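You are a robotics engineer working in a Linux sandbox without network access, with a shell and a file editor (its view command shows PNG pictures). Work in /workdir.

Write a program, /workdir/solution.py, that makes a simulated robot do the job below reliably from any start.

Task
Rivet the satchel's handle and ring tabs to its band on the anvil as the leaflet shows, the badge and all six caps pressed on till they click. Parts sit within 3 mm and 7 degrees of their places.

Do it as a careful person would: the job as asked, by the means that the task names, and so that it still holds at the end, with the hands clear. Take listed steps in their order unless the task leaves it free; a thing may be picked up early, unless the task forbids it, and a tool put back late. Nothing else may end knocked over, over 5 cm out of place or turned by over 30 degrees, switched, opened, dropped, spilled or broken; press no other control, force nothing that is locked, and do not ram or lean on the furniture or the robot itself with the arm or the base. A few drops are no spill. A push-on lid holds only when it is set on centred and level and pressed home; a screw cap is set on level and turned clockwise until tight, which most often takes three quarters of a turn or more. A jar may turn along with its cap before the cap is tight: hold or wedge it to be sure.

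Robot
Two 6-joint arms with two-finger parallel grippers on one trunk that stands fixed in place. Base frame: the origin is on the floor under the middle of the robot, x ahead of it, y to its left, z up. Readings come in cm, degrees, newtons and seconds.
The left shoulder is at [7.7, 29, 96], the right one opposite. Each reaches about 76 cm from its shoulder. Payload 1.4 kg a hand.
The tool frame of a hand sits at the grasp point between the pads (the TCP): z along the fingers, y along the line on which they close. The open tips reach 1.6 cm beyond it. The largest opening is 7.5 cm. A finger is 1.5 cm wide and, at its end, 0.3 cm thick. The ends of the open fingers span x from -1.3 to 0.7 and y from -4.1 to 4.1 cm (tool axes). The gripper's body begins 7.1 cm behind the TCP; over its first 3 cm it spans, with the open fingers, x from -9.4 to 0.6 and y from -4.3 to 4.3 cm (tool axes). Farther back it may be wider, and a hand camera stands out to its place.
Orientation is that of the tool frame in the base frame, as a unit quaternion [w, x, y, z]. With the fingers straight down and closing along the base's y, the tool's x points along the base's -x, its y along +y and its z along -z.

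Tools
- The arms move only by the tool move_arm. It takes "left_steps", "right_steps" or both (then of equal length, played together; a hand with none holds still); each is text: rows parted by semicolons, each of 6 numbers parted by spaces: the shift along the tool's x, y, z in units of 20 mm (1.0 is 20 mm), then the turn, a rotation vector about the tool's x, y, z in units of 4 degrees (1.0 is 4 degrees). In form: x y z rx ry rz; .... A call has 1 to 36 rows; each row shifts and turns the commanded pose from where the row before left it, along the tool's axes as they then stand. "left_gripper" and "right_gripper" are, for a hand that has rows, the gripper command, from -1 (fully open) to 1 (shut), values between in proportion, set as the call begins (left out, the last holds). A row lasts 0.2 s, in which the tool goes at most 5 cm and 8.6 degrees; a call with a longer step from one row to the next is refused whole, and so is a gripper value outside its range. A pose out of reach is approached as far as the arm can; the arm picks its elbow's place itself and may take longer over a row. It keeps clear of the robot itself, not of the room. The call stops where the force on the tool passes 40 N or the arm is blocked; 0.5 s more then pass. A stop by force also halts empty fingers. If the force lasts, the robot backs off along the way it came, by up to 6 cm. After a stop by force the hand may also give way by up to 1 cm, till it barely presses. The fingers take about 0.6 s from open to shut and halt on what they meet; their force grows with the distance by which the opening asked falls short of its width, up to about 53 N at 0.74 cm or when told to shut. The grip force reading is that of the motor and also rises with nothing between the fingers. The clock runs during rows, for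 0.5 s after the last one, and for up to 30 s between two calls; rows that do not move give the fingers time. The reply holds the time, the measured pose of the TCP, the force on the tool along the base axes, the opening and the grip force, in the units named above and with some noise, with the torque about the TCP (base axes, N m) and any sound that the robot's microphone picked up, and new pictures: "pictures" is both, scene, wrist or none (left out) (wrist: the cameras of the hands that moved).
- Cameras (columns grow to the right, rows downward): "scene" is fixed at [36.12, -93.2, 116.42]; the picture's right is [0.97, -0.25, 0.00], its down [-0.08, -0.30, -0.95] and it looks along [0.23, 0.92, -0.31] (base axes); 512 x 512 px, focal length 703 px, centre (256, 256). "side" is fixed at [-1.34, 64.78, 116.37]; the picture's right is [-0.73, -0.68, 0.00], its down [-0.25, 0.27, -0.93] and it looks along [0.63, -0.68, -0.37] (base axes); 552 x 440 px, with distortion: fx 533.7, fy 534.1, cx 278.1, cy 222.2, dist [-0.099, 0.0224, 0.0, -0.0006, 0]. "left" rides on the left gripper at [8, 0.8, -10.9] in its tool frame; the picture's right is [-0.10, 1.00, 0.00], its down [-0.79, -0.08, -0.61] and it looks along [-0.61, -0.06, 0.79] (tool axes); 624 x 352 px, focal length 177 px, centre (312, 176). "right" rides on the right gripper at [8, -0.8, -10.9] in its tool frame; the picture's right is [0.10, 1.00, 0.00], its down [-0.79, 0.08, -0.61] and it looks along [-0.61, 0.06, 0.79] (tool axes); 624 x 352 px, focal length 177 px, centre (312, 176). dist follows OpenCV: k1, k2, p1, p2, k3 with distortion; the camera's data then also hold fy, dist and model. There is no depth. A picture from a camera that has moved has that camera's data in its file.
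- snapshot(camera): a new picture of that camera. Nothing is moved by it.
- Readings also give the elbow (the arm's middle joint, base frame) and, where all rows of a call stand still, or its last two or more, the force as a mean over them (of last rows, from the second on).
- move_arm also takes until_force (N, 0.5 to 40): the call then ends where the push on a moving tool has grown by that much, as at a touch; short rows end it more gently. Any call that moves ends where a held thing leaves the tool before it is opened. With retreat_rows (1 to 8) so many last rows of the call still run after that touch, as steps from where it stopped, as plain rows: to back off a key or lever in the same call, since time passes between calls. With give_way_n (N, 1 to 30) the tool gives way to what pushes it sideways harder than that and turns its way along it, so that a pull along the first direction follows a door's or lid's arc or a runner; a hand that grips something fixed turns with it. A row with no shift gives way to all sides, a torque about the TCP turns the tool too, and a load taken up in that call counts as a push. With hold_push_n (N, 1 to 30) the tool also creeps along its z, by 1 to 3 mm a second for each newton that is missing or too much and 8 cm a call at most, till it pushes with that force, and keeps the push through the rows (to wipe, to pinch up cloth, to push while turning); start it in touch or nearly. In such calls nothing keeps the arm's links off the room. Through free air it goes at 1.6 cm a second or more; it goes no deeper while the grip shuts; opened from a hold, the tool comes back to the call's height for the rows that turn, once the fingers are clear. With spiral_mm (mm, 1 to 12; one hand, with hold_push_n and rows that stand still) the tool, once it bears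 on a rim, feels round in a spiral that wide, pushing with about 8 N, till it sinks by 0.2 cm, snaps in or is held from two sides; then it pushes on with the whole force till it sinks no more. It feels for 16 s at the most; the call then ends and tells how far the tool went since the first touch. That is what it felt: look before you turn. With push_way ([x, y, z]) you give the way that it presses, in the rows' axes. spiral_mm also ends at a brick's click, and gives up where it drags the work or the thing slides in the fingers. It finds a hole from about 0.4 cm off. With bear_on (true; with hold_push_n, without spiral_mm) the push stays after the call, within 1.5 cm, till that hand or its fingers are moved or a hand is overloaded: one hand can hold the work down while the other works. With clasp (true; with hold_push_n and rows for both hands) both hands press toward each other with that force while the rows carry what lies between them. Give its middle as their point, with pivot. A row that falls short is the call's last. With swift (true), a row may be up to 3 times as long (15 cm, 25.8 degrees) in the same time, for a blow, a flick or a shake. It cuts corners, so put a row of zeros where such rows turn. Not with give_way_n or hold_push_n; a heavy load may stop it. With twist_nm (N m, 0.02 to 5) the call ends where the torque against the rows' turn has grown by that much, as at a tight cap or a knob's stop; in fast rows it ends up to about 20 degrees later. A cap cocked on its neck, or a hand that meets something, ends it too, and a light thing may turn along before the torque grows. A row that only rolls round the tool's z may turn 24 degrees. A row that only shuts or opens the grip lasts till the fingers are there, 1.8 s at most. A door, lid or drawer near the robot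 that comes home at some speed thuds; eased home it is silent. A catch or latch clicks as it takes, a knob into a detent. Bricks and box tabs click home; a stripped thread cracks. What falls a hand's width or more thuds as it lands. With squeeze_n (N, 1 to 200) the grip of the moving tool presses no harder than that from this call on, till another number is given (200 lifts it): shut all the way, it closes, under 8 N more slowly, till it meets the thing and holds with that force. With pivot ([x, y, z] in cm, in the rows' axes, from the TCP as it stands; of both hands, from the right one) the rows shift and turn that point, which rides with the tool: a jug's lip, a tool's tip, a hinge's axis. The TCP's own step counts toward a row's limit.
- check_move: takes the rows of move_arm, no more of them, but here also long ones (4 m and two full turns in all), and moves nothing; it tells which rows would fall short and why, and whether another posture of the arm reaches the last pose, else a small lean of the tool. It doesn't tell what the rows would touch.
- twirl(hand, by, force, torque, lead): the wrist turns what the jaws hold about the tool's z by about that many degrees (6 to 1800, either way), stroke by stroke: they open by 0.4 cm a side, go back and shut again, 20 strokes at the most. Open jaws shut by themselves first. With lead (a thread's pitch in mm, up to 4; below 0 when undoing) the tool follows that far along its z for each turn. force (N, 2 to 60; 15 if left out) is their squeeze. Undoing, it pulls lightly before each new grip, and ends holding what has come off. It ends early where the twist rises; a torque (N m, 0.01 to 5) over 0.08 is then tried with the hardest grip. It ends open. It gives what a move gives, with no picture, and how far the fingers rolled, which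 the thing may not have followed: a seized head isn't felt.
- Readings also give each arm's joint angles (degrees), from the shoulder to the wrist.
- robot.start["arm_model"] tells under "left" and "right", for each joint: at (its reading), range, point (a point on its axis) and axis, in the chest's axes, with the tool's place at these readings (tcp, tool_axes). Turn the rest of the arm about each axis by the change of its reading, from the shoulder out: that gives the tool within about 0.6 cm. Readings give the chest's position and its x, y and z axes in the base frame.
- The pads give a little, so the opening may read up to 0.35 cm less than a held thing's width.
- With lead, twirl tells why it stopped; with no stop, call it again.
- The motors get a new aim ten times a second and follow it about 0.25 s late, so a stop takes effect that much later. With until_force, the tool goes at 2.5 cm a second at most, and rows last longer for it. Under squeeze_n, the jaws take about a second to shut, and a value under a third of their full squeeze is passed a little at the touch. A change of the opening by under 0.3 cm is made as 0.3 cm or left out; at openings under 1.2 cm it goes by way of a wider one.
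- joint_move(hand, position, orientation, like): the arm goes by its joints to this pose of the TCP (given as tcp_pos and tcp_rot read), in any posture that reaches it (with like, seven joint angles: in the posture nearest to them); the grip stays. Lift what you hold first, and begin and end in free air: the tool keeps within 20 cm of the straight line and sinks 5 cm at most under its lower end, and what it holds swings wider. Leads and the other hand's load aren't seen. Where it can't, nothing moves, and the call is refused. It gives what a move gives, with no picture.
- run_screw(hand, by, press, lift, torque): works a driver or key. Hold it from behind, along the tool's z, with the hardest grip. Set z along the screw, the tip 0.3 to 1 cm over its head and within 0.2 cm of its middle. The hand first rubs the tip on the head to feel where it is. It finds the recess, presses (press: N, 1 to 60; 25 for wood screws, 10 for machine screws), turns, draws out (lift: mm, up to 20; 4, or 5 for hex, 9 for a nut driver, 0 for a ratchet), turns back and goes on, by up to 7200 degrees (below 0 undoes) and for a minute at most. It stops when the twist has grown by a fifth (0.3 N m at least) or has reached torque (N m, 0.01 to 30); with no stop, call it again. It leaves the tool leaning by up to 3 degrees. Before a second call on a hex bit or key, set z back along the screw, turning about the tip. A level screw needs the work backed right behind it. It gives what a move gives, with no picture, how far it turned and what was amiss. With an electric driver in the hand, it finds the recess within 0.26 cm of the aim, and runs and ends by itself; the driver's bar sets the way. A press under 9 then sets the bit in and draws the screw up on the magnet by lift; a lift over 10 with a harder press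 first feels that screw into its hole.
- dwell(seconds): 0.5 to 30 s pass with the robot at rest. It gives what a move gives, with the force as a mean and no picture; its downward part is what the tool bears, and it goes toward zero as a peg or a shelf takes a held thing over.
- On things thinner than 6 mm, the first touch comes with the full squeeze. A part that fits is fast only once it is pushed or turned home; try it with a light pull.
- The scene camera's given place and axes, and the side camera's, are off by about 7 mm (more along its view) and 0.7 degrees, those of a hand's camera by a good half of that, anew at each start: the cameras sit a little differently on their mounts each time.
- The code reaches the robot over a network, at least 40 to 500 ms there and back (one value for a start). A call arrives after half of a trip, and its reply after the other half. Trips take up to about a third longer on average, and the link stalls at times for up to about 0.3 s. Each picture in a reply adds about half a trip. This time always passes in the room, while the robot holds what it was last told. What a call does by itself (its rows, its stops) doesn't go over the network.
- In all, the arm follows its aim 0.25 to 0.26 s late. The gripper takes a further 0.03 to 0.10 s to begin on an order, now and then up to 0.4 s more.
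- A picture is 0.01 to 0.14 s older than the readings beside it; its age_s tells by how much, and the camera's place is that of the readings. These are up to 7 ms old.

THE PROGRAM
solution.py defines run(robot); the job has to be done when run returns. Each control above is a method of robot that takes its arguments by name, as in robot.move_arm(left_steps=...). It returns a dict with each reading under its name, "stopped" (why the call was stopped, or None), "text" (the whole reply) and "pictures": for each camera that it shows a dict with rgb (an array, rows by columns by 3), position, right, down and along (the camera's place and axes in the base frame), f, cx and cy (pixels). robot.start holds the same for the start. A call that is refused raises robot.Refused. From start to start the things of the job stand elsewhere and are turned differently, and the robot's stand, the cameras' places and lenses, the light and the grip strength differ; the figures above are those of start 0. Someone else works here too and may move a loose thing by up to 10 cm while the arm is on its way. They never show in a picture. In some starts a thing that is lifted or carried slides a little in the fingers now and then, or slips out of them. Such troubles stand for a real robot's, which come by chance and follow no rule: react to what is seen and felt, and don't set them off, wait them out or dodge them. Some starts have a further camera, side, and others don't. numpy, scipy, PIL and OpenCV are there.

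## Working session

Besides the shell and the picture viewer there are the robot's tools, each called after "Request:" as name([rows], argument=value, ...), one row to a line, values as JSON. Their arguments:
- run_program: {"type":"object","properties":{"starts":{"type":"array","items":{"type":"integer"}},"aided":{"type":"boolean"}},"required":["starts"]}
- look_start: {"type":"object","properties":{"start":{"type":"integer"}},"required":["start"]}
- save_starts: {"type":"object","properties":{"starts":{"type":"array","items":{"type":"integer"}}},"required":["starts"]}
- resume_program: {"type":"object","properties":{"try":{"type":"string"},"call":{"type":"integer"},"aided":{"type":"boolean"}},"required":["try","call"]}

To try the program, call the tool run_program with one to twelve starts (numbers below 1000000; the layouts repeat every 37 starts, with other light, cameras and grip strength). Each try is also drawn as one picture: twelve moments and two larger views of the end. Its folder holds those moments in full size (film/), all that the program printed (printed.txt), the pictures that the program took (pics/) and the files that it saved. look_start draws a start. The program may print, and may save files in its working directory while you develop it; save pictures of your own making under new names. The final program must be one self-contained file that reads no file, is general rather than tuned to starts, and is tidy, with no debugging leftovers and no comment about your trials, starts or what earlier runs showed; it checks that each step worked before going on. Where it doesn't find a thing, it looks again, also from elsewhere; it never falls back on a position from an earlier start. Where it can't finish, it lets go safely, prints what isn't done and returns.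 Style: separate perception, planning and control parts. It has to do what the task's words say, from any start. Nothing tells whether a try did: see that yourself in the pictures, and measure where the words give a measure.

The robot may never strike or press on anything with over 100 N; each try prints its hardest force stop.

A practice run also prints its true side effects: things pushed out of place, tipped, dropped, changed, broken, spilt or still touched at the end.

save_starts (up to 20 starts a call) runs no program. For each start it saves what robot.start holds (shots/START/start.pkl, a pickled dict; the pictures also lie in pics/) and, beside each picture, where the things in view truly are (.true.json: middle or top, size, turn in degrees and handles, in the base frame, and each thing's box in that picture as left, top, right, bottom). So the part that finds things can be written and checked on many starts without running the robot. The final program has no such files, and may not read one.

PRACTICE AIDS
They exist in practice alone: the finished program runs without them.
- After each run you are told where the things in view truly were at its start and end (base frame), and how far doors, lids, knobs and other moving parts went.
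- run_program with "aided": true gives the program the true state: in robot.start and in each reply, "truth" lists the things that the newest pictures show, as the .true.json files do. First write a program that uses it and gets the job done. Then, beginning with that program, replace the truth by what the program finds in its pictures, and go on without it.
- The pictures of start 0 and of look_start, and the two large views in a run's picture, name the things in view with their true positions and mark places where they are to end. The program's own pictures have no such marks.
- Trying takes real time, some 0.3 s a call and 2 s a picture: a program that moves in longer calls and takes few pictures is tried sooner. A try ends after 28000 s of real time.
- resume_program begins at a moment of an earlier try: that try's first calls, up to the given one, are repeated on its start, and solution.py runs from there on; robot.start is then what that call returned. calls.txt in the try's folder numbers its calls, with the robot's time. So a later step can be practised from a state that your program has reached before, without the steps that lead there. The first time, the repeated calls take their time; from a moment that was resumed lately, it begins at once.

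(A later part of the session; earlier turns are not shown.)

```bash
cd /workdir; ls; ls dev runs; cat dev/base.py
```

```text
dev
pics
runs
shots
solution.py
start0
tmp
dev:
base.py
cal.py
kin.py
mont.py
rect.py
sfm.py

runs:
003_start8
004_start0
005_start0
006_start0
006_start5
007_start0
008_start5
import numpy as np, pickle, os, sys, time
from scipy.spatial.transform import Rotation as Rot
np.set_printoptions(precision=3,suppress=True,linewidth=170)
def q2R(q): return Rot.from_quat([q[1],q[2],q[3],q[0]]).as_matrix()
def rot(ax,deg): return Rot.from_euler(ax,deg,degrees=True).as_matrix()
def rvec(R): return np.degrees(Rot.from_matrix(R).as_rotvec())
def down(yaw=0,tilt=0,side=0):
    "yaw: heading of -x; tilt>0: fingers point forward; side: about tool x"
    return rot('z',yaw)@np.diag([-1.,1,-1])@rot('y',-tilt)@rot('x',side)
LIM=np.array([[-148,173],[-88,118],[14,175],[-88,88],[2,178],[-118,118]])
def ik(h,p,R):
    s=1 if h=='right' else -1
    W=np.array(p)-16.63*R[:,2]-4.40*R[:,0]-[5.98,-30*s,96.01]
    ph=np.arctan2(W[1],W[0]); r=np.array([np.cos(ph),np.sin(ph),0]); n=np.array([-r[1],r[0],0])
    z=R[:,2]; al=np.arctan2(z@r,z[2])%(2*np.pi); be=np.arcsin(z@n)
    a5=-np.cos(al)*r+np.sin(al)*np.array([0,0,1.])
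    rho=np.arctan2(np.cross(-a5,R[:,0])@z,-a5@R[:,0])
    u=W@r-2-7.4*np.sin(al); v=W[2]-7.4*np.cos(al); D=np.hypot(u,v)
    c=(D*D-26.4**2-25.224**2)/(2*26.4*25.224)
    if c>1: return None
    e=np.arccos(max(c,-1)); q2=np.arctan2(u,v)-np.arctan2(25.224*np.sin(e),26.4+25.224*np.cos(e))
    q3=e+np.radians(13.76)
    return np.degrees([s*ph,q2,q3,al-q2-q3,np.pi/2-s*be,s*rho])
def margin(h,p,R):
    q=ik(h,p,R)
    if q is None: return -99
    return min(np.min(q-LIM[:,0]),np.min(LIM[:,1]-q))
LOG=[]
class Arm:
    def __init__(s,robot,h):
        s.r=robot; s.h=h; s.upd(robot.start); s.cp=s.p.copy(); s.cR=s.R.copy()
    def upd(s,o):
        s.o=o; s.p=np.array(o[s.h+'_tcp_pos']); s.R=q2R(o[s.h+'_tcp_rot'])
    def sync(s): s.cp=s.p.copy(); s.cR=s.R.copy()
    def rows(s,p,R,step=3.,ang=7.,n=1):
        d=np.array(p,float)-s.cp; w=Rot.from_matrix(s.cR.T@R).as_rotvec()
        n=int(max(n,np.ceil(np.linalg.norm(d)/step),np.ceil(np.degrees(np.linalg.norm(w))/ang)))
        out=[]
        for i in range(n):
            out.append(list(s.cR.T@d/n/2)+list(np.degrees(w)/n/4))
            s.cR=s.cR@Rot.from_rotvec(w/n).as_matrix()
            if margin(s.h,s.cp+d*(i+1)/n,s.cR)<0: print('  !! unreachable row',i,n,ik(s.h,s.cp+d*(i+1)/n,s.cR))
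        s.cp=np.array(p,float)
        return out
    def send(s,rows,grip=None,**kw):
        a={s.h+'_steps':';'.join(' '.join('%.5f'%v for v in r) for r in rows)}
        if grip is not None: a[s.h+'_gripper']=grip
        o=s.r.move_arm(**a,**kw); s.upd(o)
        LOG.append(dict(h=s.h,cp=s.cp.copy(),cR=s.cR.copy(),o=o,kw=kw,grip=grip))
        if 'out of reach' in o['text']: print('  !!',[l for l in o['text'].split('\n') if 'reach' in l]); s.sync()
        return o
    def go(s,p,R,grip=None,step=3.,n=1,hold=0,**kw):
        return s.send(s.rows(p,R,step,n=n)+[[0]*6]*hold,grip,**kw)
    def show(s,tag=''):
        o=s.o;h=s.h
        print(tag,'t',o['time_s'],'cmd',s.cp.round(2),'err',(s.p-s.cp).round(2),'rot',rvec(s.R@s.cR.T).round(2),'F',o[h+'_ft_force'],'w',o[h+'_grip_width'],o[h+'_grasp_force'],o['stopped'])
def save(): pickle.dump(LOG,open('log.pkl','wb'))
```

View /workdir/start0/pics/000_scene.png

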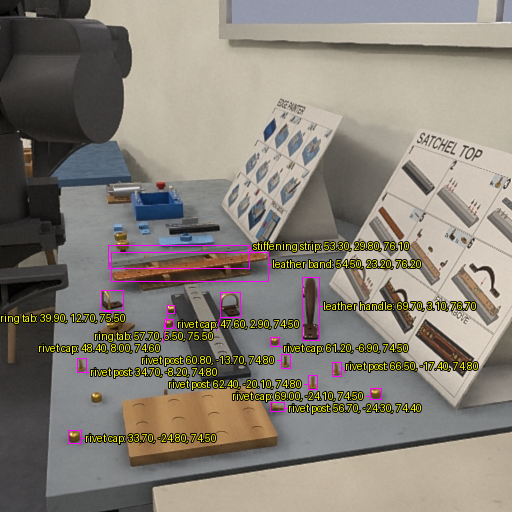

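```bash
cd /workdir; cat dev/cal.py dev/rect.py dev/mont.py; ls runs/005_start0 runs/005_start0/pics | head -90; cat tmp/lay.txt | head -60
```

```text
import sys; sys.path.insert(0,'/workdir/dev')
from sfm import *
def chain(h,q):
    "q (n,6) deg -> tool R, p, axes, points"
    s=1 if h=='right' else -1; n=len(q); q=np.radians(q)
    R=np.tile(np.eye(3),(n,1,1)); p=np.tile([5.98,-30.*s,96.01],(n,1)); A=[];P=[]
    spec=[((0,0,0),(0,0,s),0),((2,0,0),(0,1,0),0),((0,0,26.4),(0,1,0),np.pi/2),((24.5,0,6),(0,1,0),np.pi/2),((0,0,-7.4),(-s,0,0),np.pi/2),((0,0,0),(0,0,-s),0)]
    for i,(o,a,z) in enumerate(spec):
        p=p+R@np.array(o,float); A.append(R@np.array(a,float)); P.append(p)
        R=R@Rot.from_rotvec(np.outer(q[:,i]-z,a)).as_matrix()
    p=p+R@np.array([-4.4,0,-16.63]); R=R@np.diag([-1.,1,-1])
    return R,p,np.stack(A,1),np.stack(P,1)
def torques(h,q):
    R,p,A,P=chain(h,q)
    W=P[:,4]
    coms=[(1,1.2,(P[:,1]+P[:,2])/2),(2,1.0,(P[:,2]+P[:,3])/2),(3,.45,P[:,3]),(4,.4,W),(5,.7,W+R[:,:,2]*7)]
    T=np.zeros((len(q),6))
    for k,m,c in coms:
        for j in range(k+1): T[:,j]+=np.einsum('ni,ni->n',A[:,j],np.cross(c-P[:,j],[0,0,-9.81*m]))/100
    return T
def poses(V,th,terms):
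    Rs=np.zeros((len(V),3,3));ts=np.zeros((len(V),3)); th=th.reshape(2,-1)
    for k,h in enumerate(('left','right')):
        idx=[i for i,v in enumerate(V) if v['h']==h]
        q=np.array([V[i]['q'] for i in idx]); B=np.array([terms(V[i]) for i in idx])
        d=np.einsum('njm,m->nj',B,th[k,6:])
        R0,p0,_,_=chain(h,q); R1,p1,_,_=chain(h,q+d)
        D=R1@R0.transpose(0,2,1)
        Rc=np.array([V[i]['R'] for i in idx]); tc=np.array([V[i]['t'] for i in idx])
        Rs[idx]=D@Rc@Rot.from_rotvec(np.radians(th[k,3:6])).as_matrix()
        ts[idx]=p1+np.einsum('nij,nj->ni',D,tc+Rc@th[k,:3]-p0)
    return Rs,ts
def kba(V,X,ci,pi,uv,terms,sig,free=(.05,.05),scales=[2]*3+[1]*3+[.5]*8,th=None,known=None):
    nc=len(V);n=len(X); sig=np.tile(np.r_[[.25]*3,[.25]*3,sig],2); m=len(sig)
    if th is None: th=np.zeros(m)
    res=np.zeros((nc,6)); fs=np.repeat([free[0],np.radians(free[1])],3)
    def full(th):
        Rs,ts=poses(V,th,terms); return Rot.from_rotvec(res[:,3:]).as_matrix()@Rs,ts+res[:,:3]
    for it,sc in enumerate(scales):
        Rs,ts=full(th); G=np.zeros((nc*6,m+nc*6)); G[:,m:]=np.eye(nc*6)
        for k in range(m):
            R2,t2=full(th+1e-4*np.eye(m)[k]); G[:,k]=np.c_[t2-ts,Rot.from_matrix(R2@Rs.transpose(0,2,1)).as_rotvec()].ravel()/1e-4
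        if it==0: X=triang(Rs,ts,ci,pi,uv,n)
        d=X[pi]-ts[ci]; c=np.einsum('nji,nj->ni',Rs[ci],d); z=np.maximum(c[:,2],1)
        r=(c[:,:2]/z[:,None]-uv)*177; e=np.linalg.norm(r,axis=1); w=1/(1+(e/sc)**2)/sc**2*2*(c[:,2]>3)
        Jc=np.zeros((len(r),2,3)); Jc[:,0,0]=Jc[:,1,1]=177/z; Jc[:,:,2]=-177*c[:,:2]/z[:,None]**2
        JX=np.einsum('nak,njk->naj',Jc,Rs[ci]); JC=np.concatenate([-JX,np.cross(JX,d[:,None,:])],2)
        U=np.zeros((nc,6,6));Vv=np.zeros((n,3,3));gc=np.zeros((nc,6));gx=np.zeros((n,3))
        np.add.at(U,ci,np.einsum('n,nai,naj->nij',w,JC,JC)); np.add.at(Vv,pi,np.einsum('n,nai,naj->nij',w,JX,JX))
        np.add.at(gc,ci,np.einsum('n,nai,na->ni',w,JC,r)); np.add.at(gx,pi,np.einsum('n,nai,na->ni',w,JX,r))
        Vv+=np.eye(3)*1e-4
        Vi=np.linalg.inv(Vv); Wb=np.einsum('n,nai,naj->nij',w,JC,JX)
        W=np.zeros((nc,6,n,3)); W[ci,:,pi,:]=Wb
        Y=np.einsum('cinj,njk->cink',W,Vi).reshape(nc*6,-1); W=W.reshape(nc*6,-1)
        S=-Y@W.T
        for k in range(nc): S[6*k:6*k+6,6*k:6*k+6]+=U[k]
        pw=1/np.r_[sig,np.tile(fs,nc)]**2
        H=G.T@S@G+np.diag(pw); dp=-np.linalg.solve(H,G.T@(gc.ravel()-Y@gx.ravel())+pw*np.r_[th,res.ravel()])
        dc=G@dp; X=X-np.einsum('nij,nj->ni',Vi,gx+(W.T@dc).reshape(-1,3)); th=th+dp[:m]; res=res+dp[m:].reshape(-1,6)
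    cost=np.sum(np.log1p((e/sc)**2))*2
    print('median px %.3f inl %.3f cost %.0f prior %.0f res rms'%(np.median(e),np.mean(e<1),cost,np.sum(pw*np.r_[th,res.ravel()]**2)),res[:,:3].std(0),np.degrees(res[:,3:].std(0)))
    sd=np.sqrt(np.diag(np.linalg.inv(H)))[:m]
    return th,sd,res,full(th),X,e
if __name__=='__main__':
    V,X,ci,pi,uv,e=pickle.load(open(sys.argv[1]+'/sfm.pkl','rb'))
    ok=e<1.5; cnt=np.bincount(pi[ok],minlength=len(X)); ok&=cnt[pi]>=3
    u,pi2=np.unique(pi[ok],return_inverse=True); ci,pi,uv,X=ci[ok],pi2,uv[ok],X[u]
    L=[e for e in pickle.load(open(sys.argv[1]+'/log.pkl','rb')) if e['o']['pictures']]
    last={}
    for v,e in zip(V,L):
        v['T']=torques(v['h'],v['q'][None])[0]; v['dir']=np.sign(v['q']-last.get(v['h'],v['q'])); last[v['h']]=v['q']
    I=np.eye(6)
    for name,terms,sig in [('offs',lambda v:I,[2]*6),('offs+grav',lambda v:np.c_[I,np.diag(v['T'])],[2]*6+[.3]*3+[1]*3),
        ('offs+grav+dir',lambda v:np.c_[I,np.diag(v['T']),np.diag(v['dir'])],[2]*6+[.3]*3+[1]*3+[.3]*6),
        ('offs+grav+sgnT',lambda v:np.c_[I,np.diag(v['T']),np.diag(np.tanh(v['T']/.05))],[2]*6+[.3]*3+[1]*3+[.3]*6),
        ('offs+grav+gain',lambda v:np.c_[I,np.diag(v['T']),np.diag(np.radians(v['q']-[20,45,75,45,90,0]))],[2]*6+[.3]*3+[1]*3+[1]*6)]:
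        print(name)
        th,sd,res,(Rs,ts),X1,e=kba(V,X,ci,pi,uv,terms,sig,scales=[20]*3+[5]*2+[2]*2+[1]*2+[.5]*6)
        print(th.reshape(2,-1).round(2)); print(sd.reshape(2,-1).round(2))
        if name=='offs+grav': pickle.dump((V,Rs,ts,X1,res),open(sys.argv[1]+'/kba.pkl','wb'))
import sys; sys.path.insert(0,'/workdir/dev')
from base import *
import cv2
def getviews(run):
    V,Rs,ts,X,res=pickle.load(open(run+'/kba.pkl','rb'))
    for v,R,t in zip(V,Rs,ts): v['R']=R; v['t']=t
    return V
def proj(v,P):
    c=(np.asarray(P,float)-v['t'])@v['R']; return c[...,:2]/np.maximum(c[...,2:],.1)*v['f']+v['c']-.5
GM=np.zeros((352,624),np.uint8); cv2.fillPoly(GM,[np.array([[250,145],[280,145],[280,235],[345,235],[345,145],[375,145],[460,235],[440,352],[180,352],[145,250]])],1)
def rect(v,o,a,b,ea,eb,res):
    A,B=np.meshgrid(np.arange(ea[0],ea[1],res)+res/2,np.arange(eb[1],eb[0],-res)-res/2)
    uv=proj(v,np.asarray(o)+A[...,None]*np.asarray(a)+B[...,None]*np.asarray(b)).astype(np.float32)
    im=cv2.remap(v['rgb'],uv[...,0],uv[...,1],cv2.INTER_CUBIC); m=cv2.remap(1-GM,uv[...,0],uv[...,1],cv2.INTER_NEAREST)
    return im,m
def grid(im,ea,eb,res,step=1.,lab=''):
    im=im.copy()
    for x in np.arange(np.ceil(ea[0]/step)*step,ea[1],step):
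        for y in np.arange(np.ceil(eb[0]/step)*step,eb[1],step):
            c=(int((x-ea[0])/res),int((eb[1]-y)/res)); cv2.drawMarker(im,c,(255,0,0) if abs(x)+abs(y)<1e-6 else (0,255,255),cv2.MARKER_CROSS,5,1)
    cv2.putText(im,lab,(3,14),0,.5,(255,255,0),1); return im
def best(V,o,n,k,hand=None):
    sc=[]
    for i,v in enumerate(V):
        uv=proj(v,o); d=v['t']-o
        if hand and v['h']!=hand: continue
        if not(8<uv[0]<616 and 8<uv[1]<344) or GM[int(uv[1]),int(uv[0])]: continue
        z=-d@v['R'][:,2]
        sc.append((abs(d@n)/z**3,i))
    return [i for s,i in sorted(sc)[::-1][:k]]
def tile(ims,cols):
    ims=list(ims)+[np.zeros_like(ims[0])]*(-len(ims)%cols)
    return np.vstack([np.hstack(ims[i:i+cols]) for i in range(0,len(ims),cols)])
def out(im,f='tmp/a.png'): cv2.imwrite('/workdir/'+f,im[...,::-1])
def facing(v,o,ext,res,lab='',step=.5):
    "view of the plane through o that faces the camera, z up"
    o=np.array(o,float); d=o-v['t']; d/=np.linalg.norm(d); a=np.cross(d,[0,0,1.]); a/=np.linalg.norm(a); b=np.cross(a,d)
    im,m=rect(v,o,a,b,(-ext,ext),(-ext,ext),res); return grid(im,(-ext,ext),(-ext,ext),res,step,lab+' el%.0f'%np.degrees(np.arcsin(-d[2])))
def near(V,o,k,hand=None):
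    sc=[]
    for i,v in enumerate(V):
        uv=proj(v,o); d=v['t']-o; z=-d@v['R'][:,2]
        if hand and v['h']!=hand or z<1: continue
        if not(12<uv[0]<612 and 12<uv[1]<340) or GM[int(uv[1]),int(uv[0])]: continue
        sc.append((z*(1.4 if v['h']=='left' else 1),i))
    return [i for s,i in sorted(sc)[:k]]
import sys
from PIL import Image, ImageDraw
# usage: mont.py out cols scale x0,y0,x1,y1|- files...
out,cols,sc,box=sys.argv[1],int(sys.argv[2]),float(sys.argv[3]),sys.argv[4]
ims=[]
for f in sys.argv[5:]:
    im=Image.open(f).convert('RGB')
    if box!='-': im=im.crop(tuple(map(int,box.split(','))))
    im=im.resize((int(im.width*sc),int(im.height*sc)),Image.BICUBIC)
    ImageDraw.Draw(im).text((3,3),f.split('/')[-1],fill=(255,255,0))
    ims.append(im)
w=max(i.width for i in ims);h=max(i.height for i in ims)
W=Image.new('RGB',(w*cols,h*((len(ims)+cols-1)//cols)))
for k,i in enumerate(ims): W.paste(i,(w*(k%cols),h*(k//cols)))
W.save(out)
runs/005_start0:
calls.txt
film
film.png
kba.pkl
log.pkl
pics
printed.txt
sfm.pkl
solution.py

runs/005_start0/pics:
000_left.json
000_left.png
000_right.json
000_right.png
000_scene.json
000_scene.png
000_side.json
000_side.png
002_right.json
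002_right.png
004_right.json
004_right.png
005_right.json
005_right.png
006_right.json
006_right.png
008_right.json
008_right.png
009_right.json
009_right.png
010_right.json
010_right.png
012_right.json
012_right.png
013_right.json
013_right.png
014_right.json
014_right.png
016_right.json
016_right.png
017_right.json
017_right.png
018_right.json
018_right.png
020_right.json
020_right.png
021_right.json
021_right.png
022_right.json
022_right.png
023_right.json
023_right.png
025_right.json
025_right.png
026_right.json
026_right.png
027_right.json
027_right.png
029_right.json
029_right.png
030_right.json
030_right.png
032_right.json
032_right.png
033_right.json
033_right.png
035_right.json
035_right.png
036_right.json
036_right.png
038_right.json
038_right.png
039_right.json
039_right.png
040_right.json
040_right.png
042_left.json
042_left.png
043_left.json
043_left.png
044_left.json
044_left.png
046_left.json
046_left.png
047_left.json
047_left.png
048_left.json
048_left.png
== 0 ['scene', 'right', 'left', 'side'] L [30.53, 13.3, 96.33] R [26.02, -46.41, 96.16] chest [-0.02, 0.0, 96.01] scene [ 36.12 -93.2  116.42] 703.4 176.9 (352, 624, 3)
   leather band [28.4, 4.0, 0.3] (54,23,76.2 y10)
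   leather handle [21.2, 2.4, 5.6] (70,3,76.7 y72)
   ring tab [2.9, 3.1, 3.0] (40,13,75.5 y-160) (58,6,75.5 y96)
   rivet cap [1.2, 1.2, 1.0] (69,-24,74.5 y-178) (48,8,74.6 y-87 T90) (34,-25,74.5 y-141) (48,3,74.5 y72) (61,-7,74.5 y-24)
   rivet post [1.1, 1.1, 1.6] (62,-20,74.8 y134) (44,-19,74.8 y-88) (57,-24,74.4 y-106 T105) (61,-14,74.8 y-179) (35,-8,74.8 y99) (66,-17,74.8 y-147)
   stiffening strip [26.8, 2.8, 0.2] (53,30,76.1 y10)
== 1 ['scene', 'right', 'left', 'side'] L [34.52, 26.62, 99.23] R [29.54, -40.93, 96.06] chest [0.01, -0.0, 96.0] scene [ 84.79 -49.95 151.58] 614.7 176.9 (352, 624, 3)
   leather band [28.4, 4.0, 0.3] (38,33,76.2 y-16)
   leather handle [21.2, 2.4, 5.6] (54,6,76.7 y-79)
   ring tab [2.9, 3.1, 3.0] (28,15,75.5 y175) (37,18,75.5 y-143)
   rivet cap [1.2, 1.2, 1.0] (56,-14,74.5 y-126) (25,2,74.5 y-20) (26,-19,74.5 y176) (36,-4,74.6 y-112 T90) (50,-13,74.5 y94)
   rivet post [1.1, 1.1, 1.6] (29,-4,74.8 y-11) (57,-8,74.8 y-157) (41,-0,75.6 y157) (30,-8,74.8 y174) (42,-18,76.0 y-40) (33,-22,74.8 y103)
   stiffening strip [26.8, 2.8, 0.2] (40,39,76.1 y-16)
== 2 ['scene', 'right', 'left', 'side'] L [32.21, 23.15, 99.01] R [26.52, -6.47, 99.92] chest [0.0, -0.0, 95.99] scene [ 21.9  -56.   142.18] 526.6 176.9 (352, 624, 3)
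   leather band [28.4, 4.0, 0.3] (51,27,76.2 y-11)
   leather handle [21.2, 2.4, 5.6] (60,9,76.7 y99)
   ring tab [2.9, 3.1, 3.0] (44,45,75.5 y173) (30,2,75.5 y-156)
   rivet cap [1.2, 1.2, 1.0] (64,-15,74.5 y33) (39,16,74.5 y86) (39,-4,74.5 y-141) (29,-19,74.5 y-139) (53,16,74.5 y25)
   rivet post [1.1, 1.1, 1.6] (28,-23,74.8 y49) (39,9,74.8 y150) (58,-6,74.8 y-100) (36,-7,74.4 y-166 T106) (37,12,74.8 y11) (56,-12,74.8 y-6)
   stiffening strip [26.8, 2.8, 0.2] (52,34,76.1 y-11)
== 3 ['scene', 'right', 'left', 'side'] L [32.17, 22.85, 99.54] R [31.98, -9.34, 96.25] chest [-0.03, 0.01, 96.01] scene [ -6.21 100.96 150.89] 689.3 176.9 (352, 624, 3)
   leather band [28.4, 4.0, 0.3] (48,31,76.2 y-6)
   leather handle [21.2, 2.4, 5.6] (64,-5,76.7 y89)
   ring tab [2.9, 3.1, 3.0] (28,-10,75.5 y38) (43,20,75.5 y164)
   rivet cap [1.2, 1.2, 1.0] (56,7,74.5 y13) (35,-4,74.5 y111) (45,-2,75.3 y-74) (59,10,74.5 y-16) (30,-17,74.5 y115)
   rivet post [1.1, 1.1, 1.6] (35,5,74.8 y-50) (53,-18,74.8 y135) (46,-14,76.0 y-56) (32,19,74.8 y95) (41,2,74.8 y20) (41,-1,74.8 y-60)
   stiffening strip [26.8, 2.8, 0.2] (48,38,76.1 y-6)
== 4 ['scene', 'right', 'left', 'side'] L [31.31, 11.32, 96.33] R [23.91, -48.7, 98.16] chest [-0.0, 0.0, 96.0] scene [ 25.36 -65.45 159.45] 671.1 176.9 (352, 624, 3)
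   leather band [28.4, 4.0, 0.3] (46,18,76.2 y-12)
   leather handle [21.2, 2.4, 5.6] (60,-13,76.7 y90)
   ring tab [2.9, 3.1, 3.0] (30,-32,75.5 y86) (36,8,75.5 y-14)
   rivet cap [1.2, 1.2, 1.0] (40,-22,74.5 y-1) (54,-14,74.5 y-117) (34,-14,74.5 y100) (53,-23,74.5 y-72) (38,-17,74.5 y142)
   rivet post [1.1, 1.1, 1.6] (32,-9,74.8 y42) (54,-29,74.8 y164) (58,-29,74.8 y136) (44,-27,76.0 y90 T10) (29,-23,74.8 y-14) (51,-27,74.8 y11)
   stiffening strip [26.8, 2.8, 0.2] (48,25,76.1 y-12)
== 5 ['scene', 'right', 'left', 'side'] L [35.2, 17.69, 96.28] R [30.32, -13.82, 96.3] chest [-0.01, -0.01, 96.0] scene [ 19.27 -77.61 113.54] 531.8 176.9 (352, 624, 3)
   leather band [28.4, 4.0, 0.3] (57,24,76.2 y-20)
   leather handle [21.2, 2.4, 5.6] (71,5,76.7 y102)
   ring tab [2.9, 3.1, 3.0] (43,7,75.5 y167) (63,0,75.5 y175)
   rivet cap [1.2, 1.2, 1.0] (41,-3,74.5 y-161) (41,-10,74.5 y-24) (65,-6,74.5 y-150) (68,-20,74.5 y-91) (50,-6,74.5 y154)
   rivet post [1.1, 1.1, 1.6] (46,-28,74.8 y73) (48,-9,74.8 y-14) (57,-28,74.8 y173) (38,8,74.8 y-122) (40,-21,74.8 y-47) (48,6,74.8 y75)
   stiffening strip [26.8, 2.8, 0.2] (60,30,76.1 y-20)
== 6 ['scene', 'right', 'left', 'side'] L [32.96, 21.86, 100.45] R [29.51, -40.58, 95.96] chest [-0.02, -0.01, 96.0] scene [ -3.28 -38.55 168.57] 690.9 176.9 (352, 624, 3)
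   leather band [28.4, 4.0, 0.3] (40,38,76.2 y-11)
   leather handle [21.2, 2.4, 5.6] (57,13,76.7 y58)
   ring tab [2.9, 3.1, 3.0] (35,24,75.5 y-113) (36,7,75.5 y-45)
   rivet cap [1.2, 1.2, 1.0] (58,-9,74.5 y-159) (53,-7,74.5 y83) (57,-13,74.5 y72) (27,-0,74.5 y-142) (46,10,74.5 y-75)
   rivet post [1.1, 1.1, 1.6] (28,-13,74.8 y103) (46,-9,74.8 y-104) (29,6,74.8 y82) (47,18,74.8 y155) (41,22,75.6 y112) (26,-18,74.8 y-17)
   stiffening strip [26.8, 2.8, 0.2] (41,44,76.1 y-11)
== 7 ['scene', 'right', 'left', 'side'] L [34.58, 19.1, 96.31] R [31.5, -10.91, 96.28] chest [0.0, 0.01, 96.01] scene [ 36.6  152.86 173.65] 703.4 176.9 (352, 624, 3)
   leather band [28.4, 4.0, 0.3] (46,33,76.2 y12)
   leather handle [21.2, 2.4, 5.6] (64,0,76.7 y94)
   ring tab [2.9, 3.1, 3.0] (58,16,75.5 y52) (36,23,75.5 y-38)
   rivet cap [1.2, 1.2, 1.0] (68,-18,74.5 y-59) (51,-20,75.7 y27) (35,-0,74.5 y-149) (41,0,74.5 y137) (45,16,74.5 y-36) (59,-21,74.5 y-113)
   rivet post [1.1, 1.1, 1.6] (37,10,74.8 y62) (57,-6,74.4 y-132 T105) (40,-3,74.8 y109) (37,-12,74.8 y33) (45,-0,74.8 y-57)
   stiffening strip [26.8, 2.8, 0.2] (44,39,76.1 y12)
== 8 ['scene', 'right', 'left', 'side'] L [31.39, 23.73, 96.31] R [29.56, -40.39, 96.0] chest [-0.02, 0.01, 95.99] scene [ 32.23 -55.65 162.15] 638.3 176.9 (352, 624, 3)
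   leather band [28.4, 4.0, 0.3] (43,36,76.2 y18)
   leather handle [21.2, 2.4, 5.6] (53,-2,76.7 y-74)
   ring tab [2.9, 3.1, 3.0] (32,18,75.5 y-43) (32,26,75.5 y101)
```

```bash
cd /workdir; ls runs/005_start0/pics/*right.png | wc -l; python dev/mont.py tmp/a.png 3 1 - runs/005_start0/pics/0{02,06,10,14,18,22,26,30,35}_right.png; cat runs/005_start0/solution.py | sed -n '55,200p'
```

```text
30
        o=s.o;h=s.h
        print(tag,'t',o['time_s'],'cmd',s.cp.round(2),'err',(s.p-s.cp).round(2),'rot',rvec(s.R@s.cR.T).round(2),'F',o[h+'_ft_force'],'w',o[h+'_grip_width'],o[h+'_grasp_force'],o['stopped'])
def save(): pickle.dump(LOG,open('log.pkl','wb'))
def tour(a,poses):
    for x,y,z,yaw,tilt,*rest in poses:
        R=down(yaw,tilt,rest[0] if rest else 0)
        if margin(a.h,[x,y,z],R)<1: print('skip',x,y,z,yaw,tilt); continue
        a.go([x,y,z],R,pictures='wrist',hold=1); a.show()
def run(robot):
    a=Arm(robot,'right'); l=Arm(robot,'left')
    l.go([25,38,100],down())
    tour(a,[(40,-20,92,0,0),(40,-10,88,30,0),(45,-5,86,40,-10),(45,-5,86,-20,0),(50,-8,84,0,10),(52,-9,80,0,15),(55,-9,80,0,30),(57,-7,80,30,30),
      (53,0,81,30,25),(52,5,82,40,30),(49,0,82,90,10),(45,3,81,60,10),(47,5,80,20,30),(58,-15,80,0,20),(62,-20,79,0,30),(66,-20,79,10,36),(60,-24,78,0,20),(60,-24,78,40,30),
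      (58,-14,90,0,35),(62,-14,92,10,50),(58,-10,98,15,55),(50,-20,90,-40,10),(40,-25,84,-60,0),(35,-22,80,0,0),(35,-15,80,60,0),(35,-15,80,100,0),(30,-20,90,0,-15),(30,-20,90,0,0,20),(30,-20,90,0,0,-20),(26,-40,96,0,0)])
    tour(l,[(40,25,92,0,0),(45,25,86,0,0),(50,25,84,0,10),(50,25,82,10,10),(56,25,81,10,25),(50,27,82,-80,0),(48,27,81,-80,20),(45,18,81,-20,10),(44,13,80,-10,25),(42,14,80,-60,10),(42,5,81,-60,10),(43,3,81,-30,25),(45,3,80,-30,33),
      (52,10,81,-20,20),(54,10,80,0,30),(56,8,80,-20,33),(50,8,83,-90,15),(50,8,83,-90,0,-15),(60,10,84,-20,35),(63,10,85,-20,45),(60,10,95,-25,50),(40,15,90,-45,0),(30,15,90,-90,0),(30,25,90,40,0),(28,30,98,0,0)])
    # small steps
    a.go([40,-20,90],down(0,10)); a.show()
    for ax in range(3):
        for d in [.03]*8+[-.03]*8:
            a.go(a.cp+np.eye(3)[ax]*d,a.cR); a.show('s%d'%ax)
    save()
```

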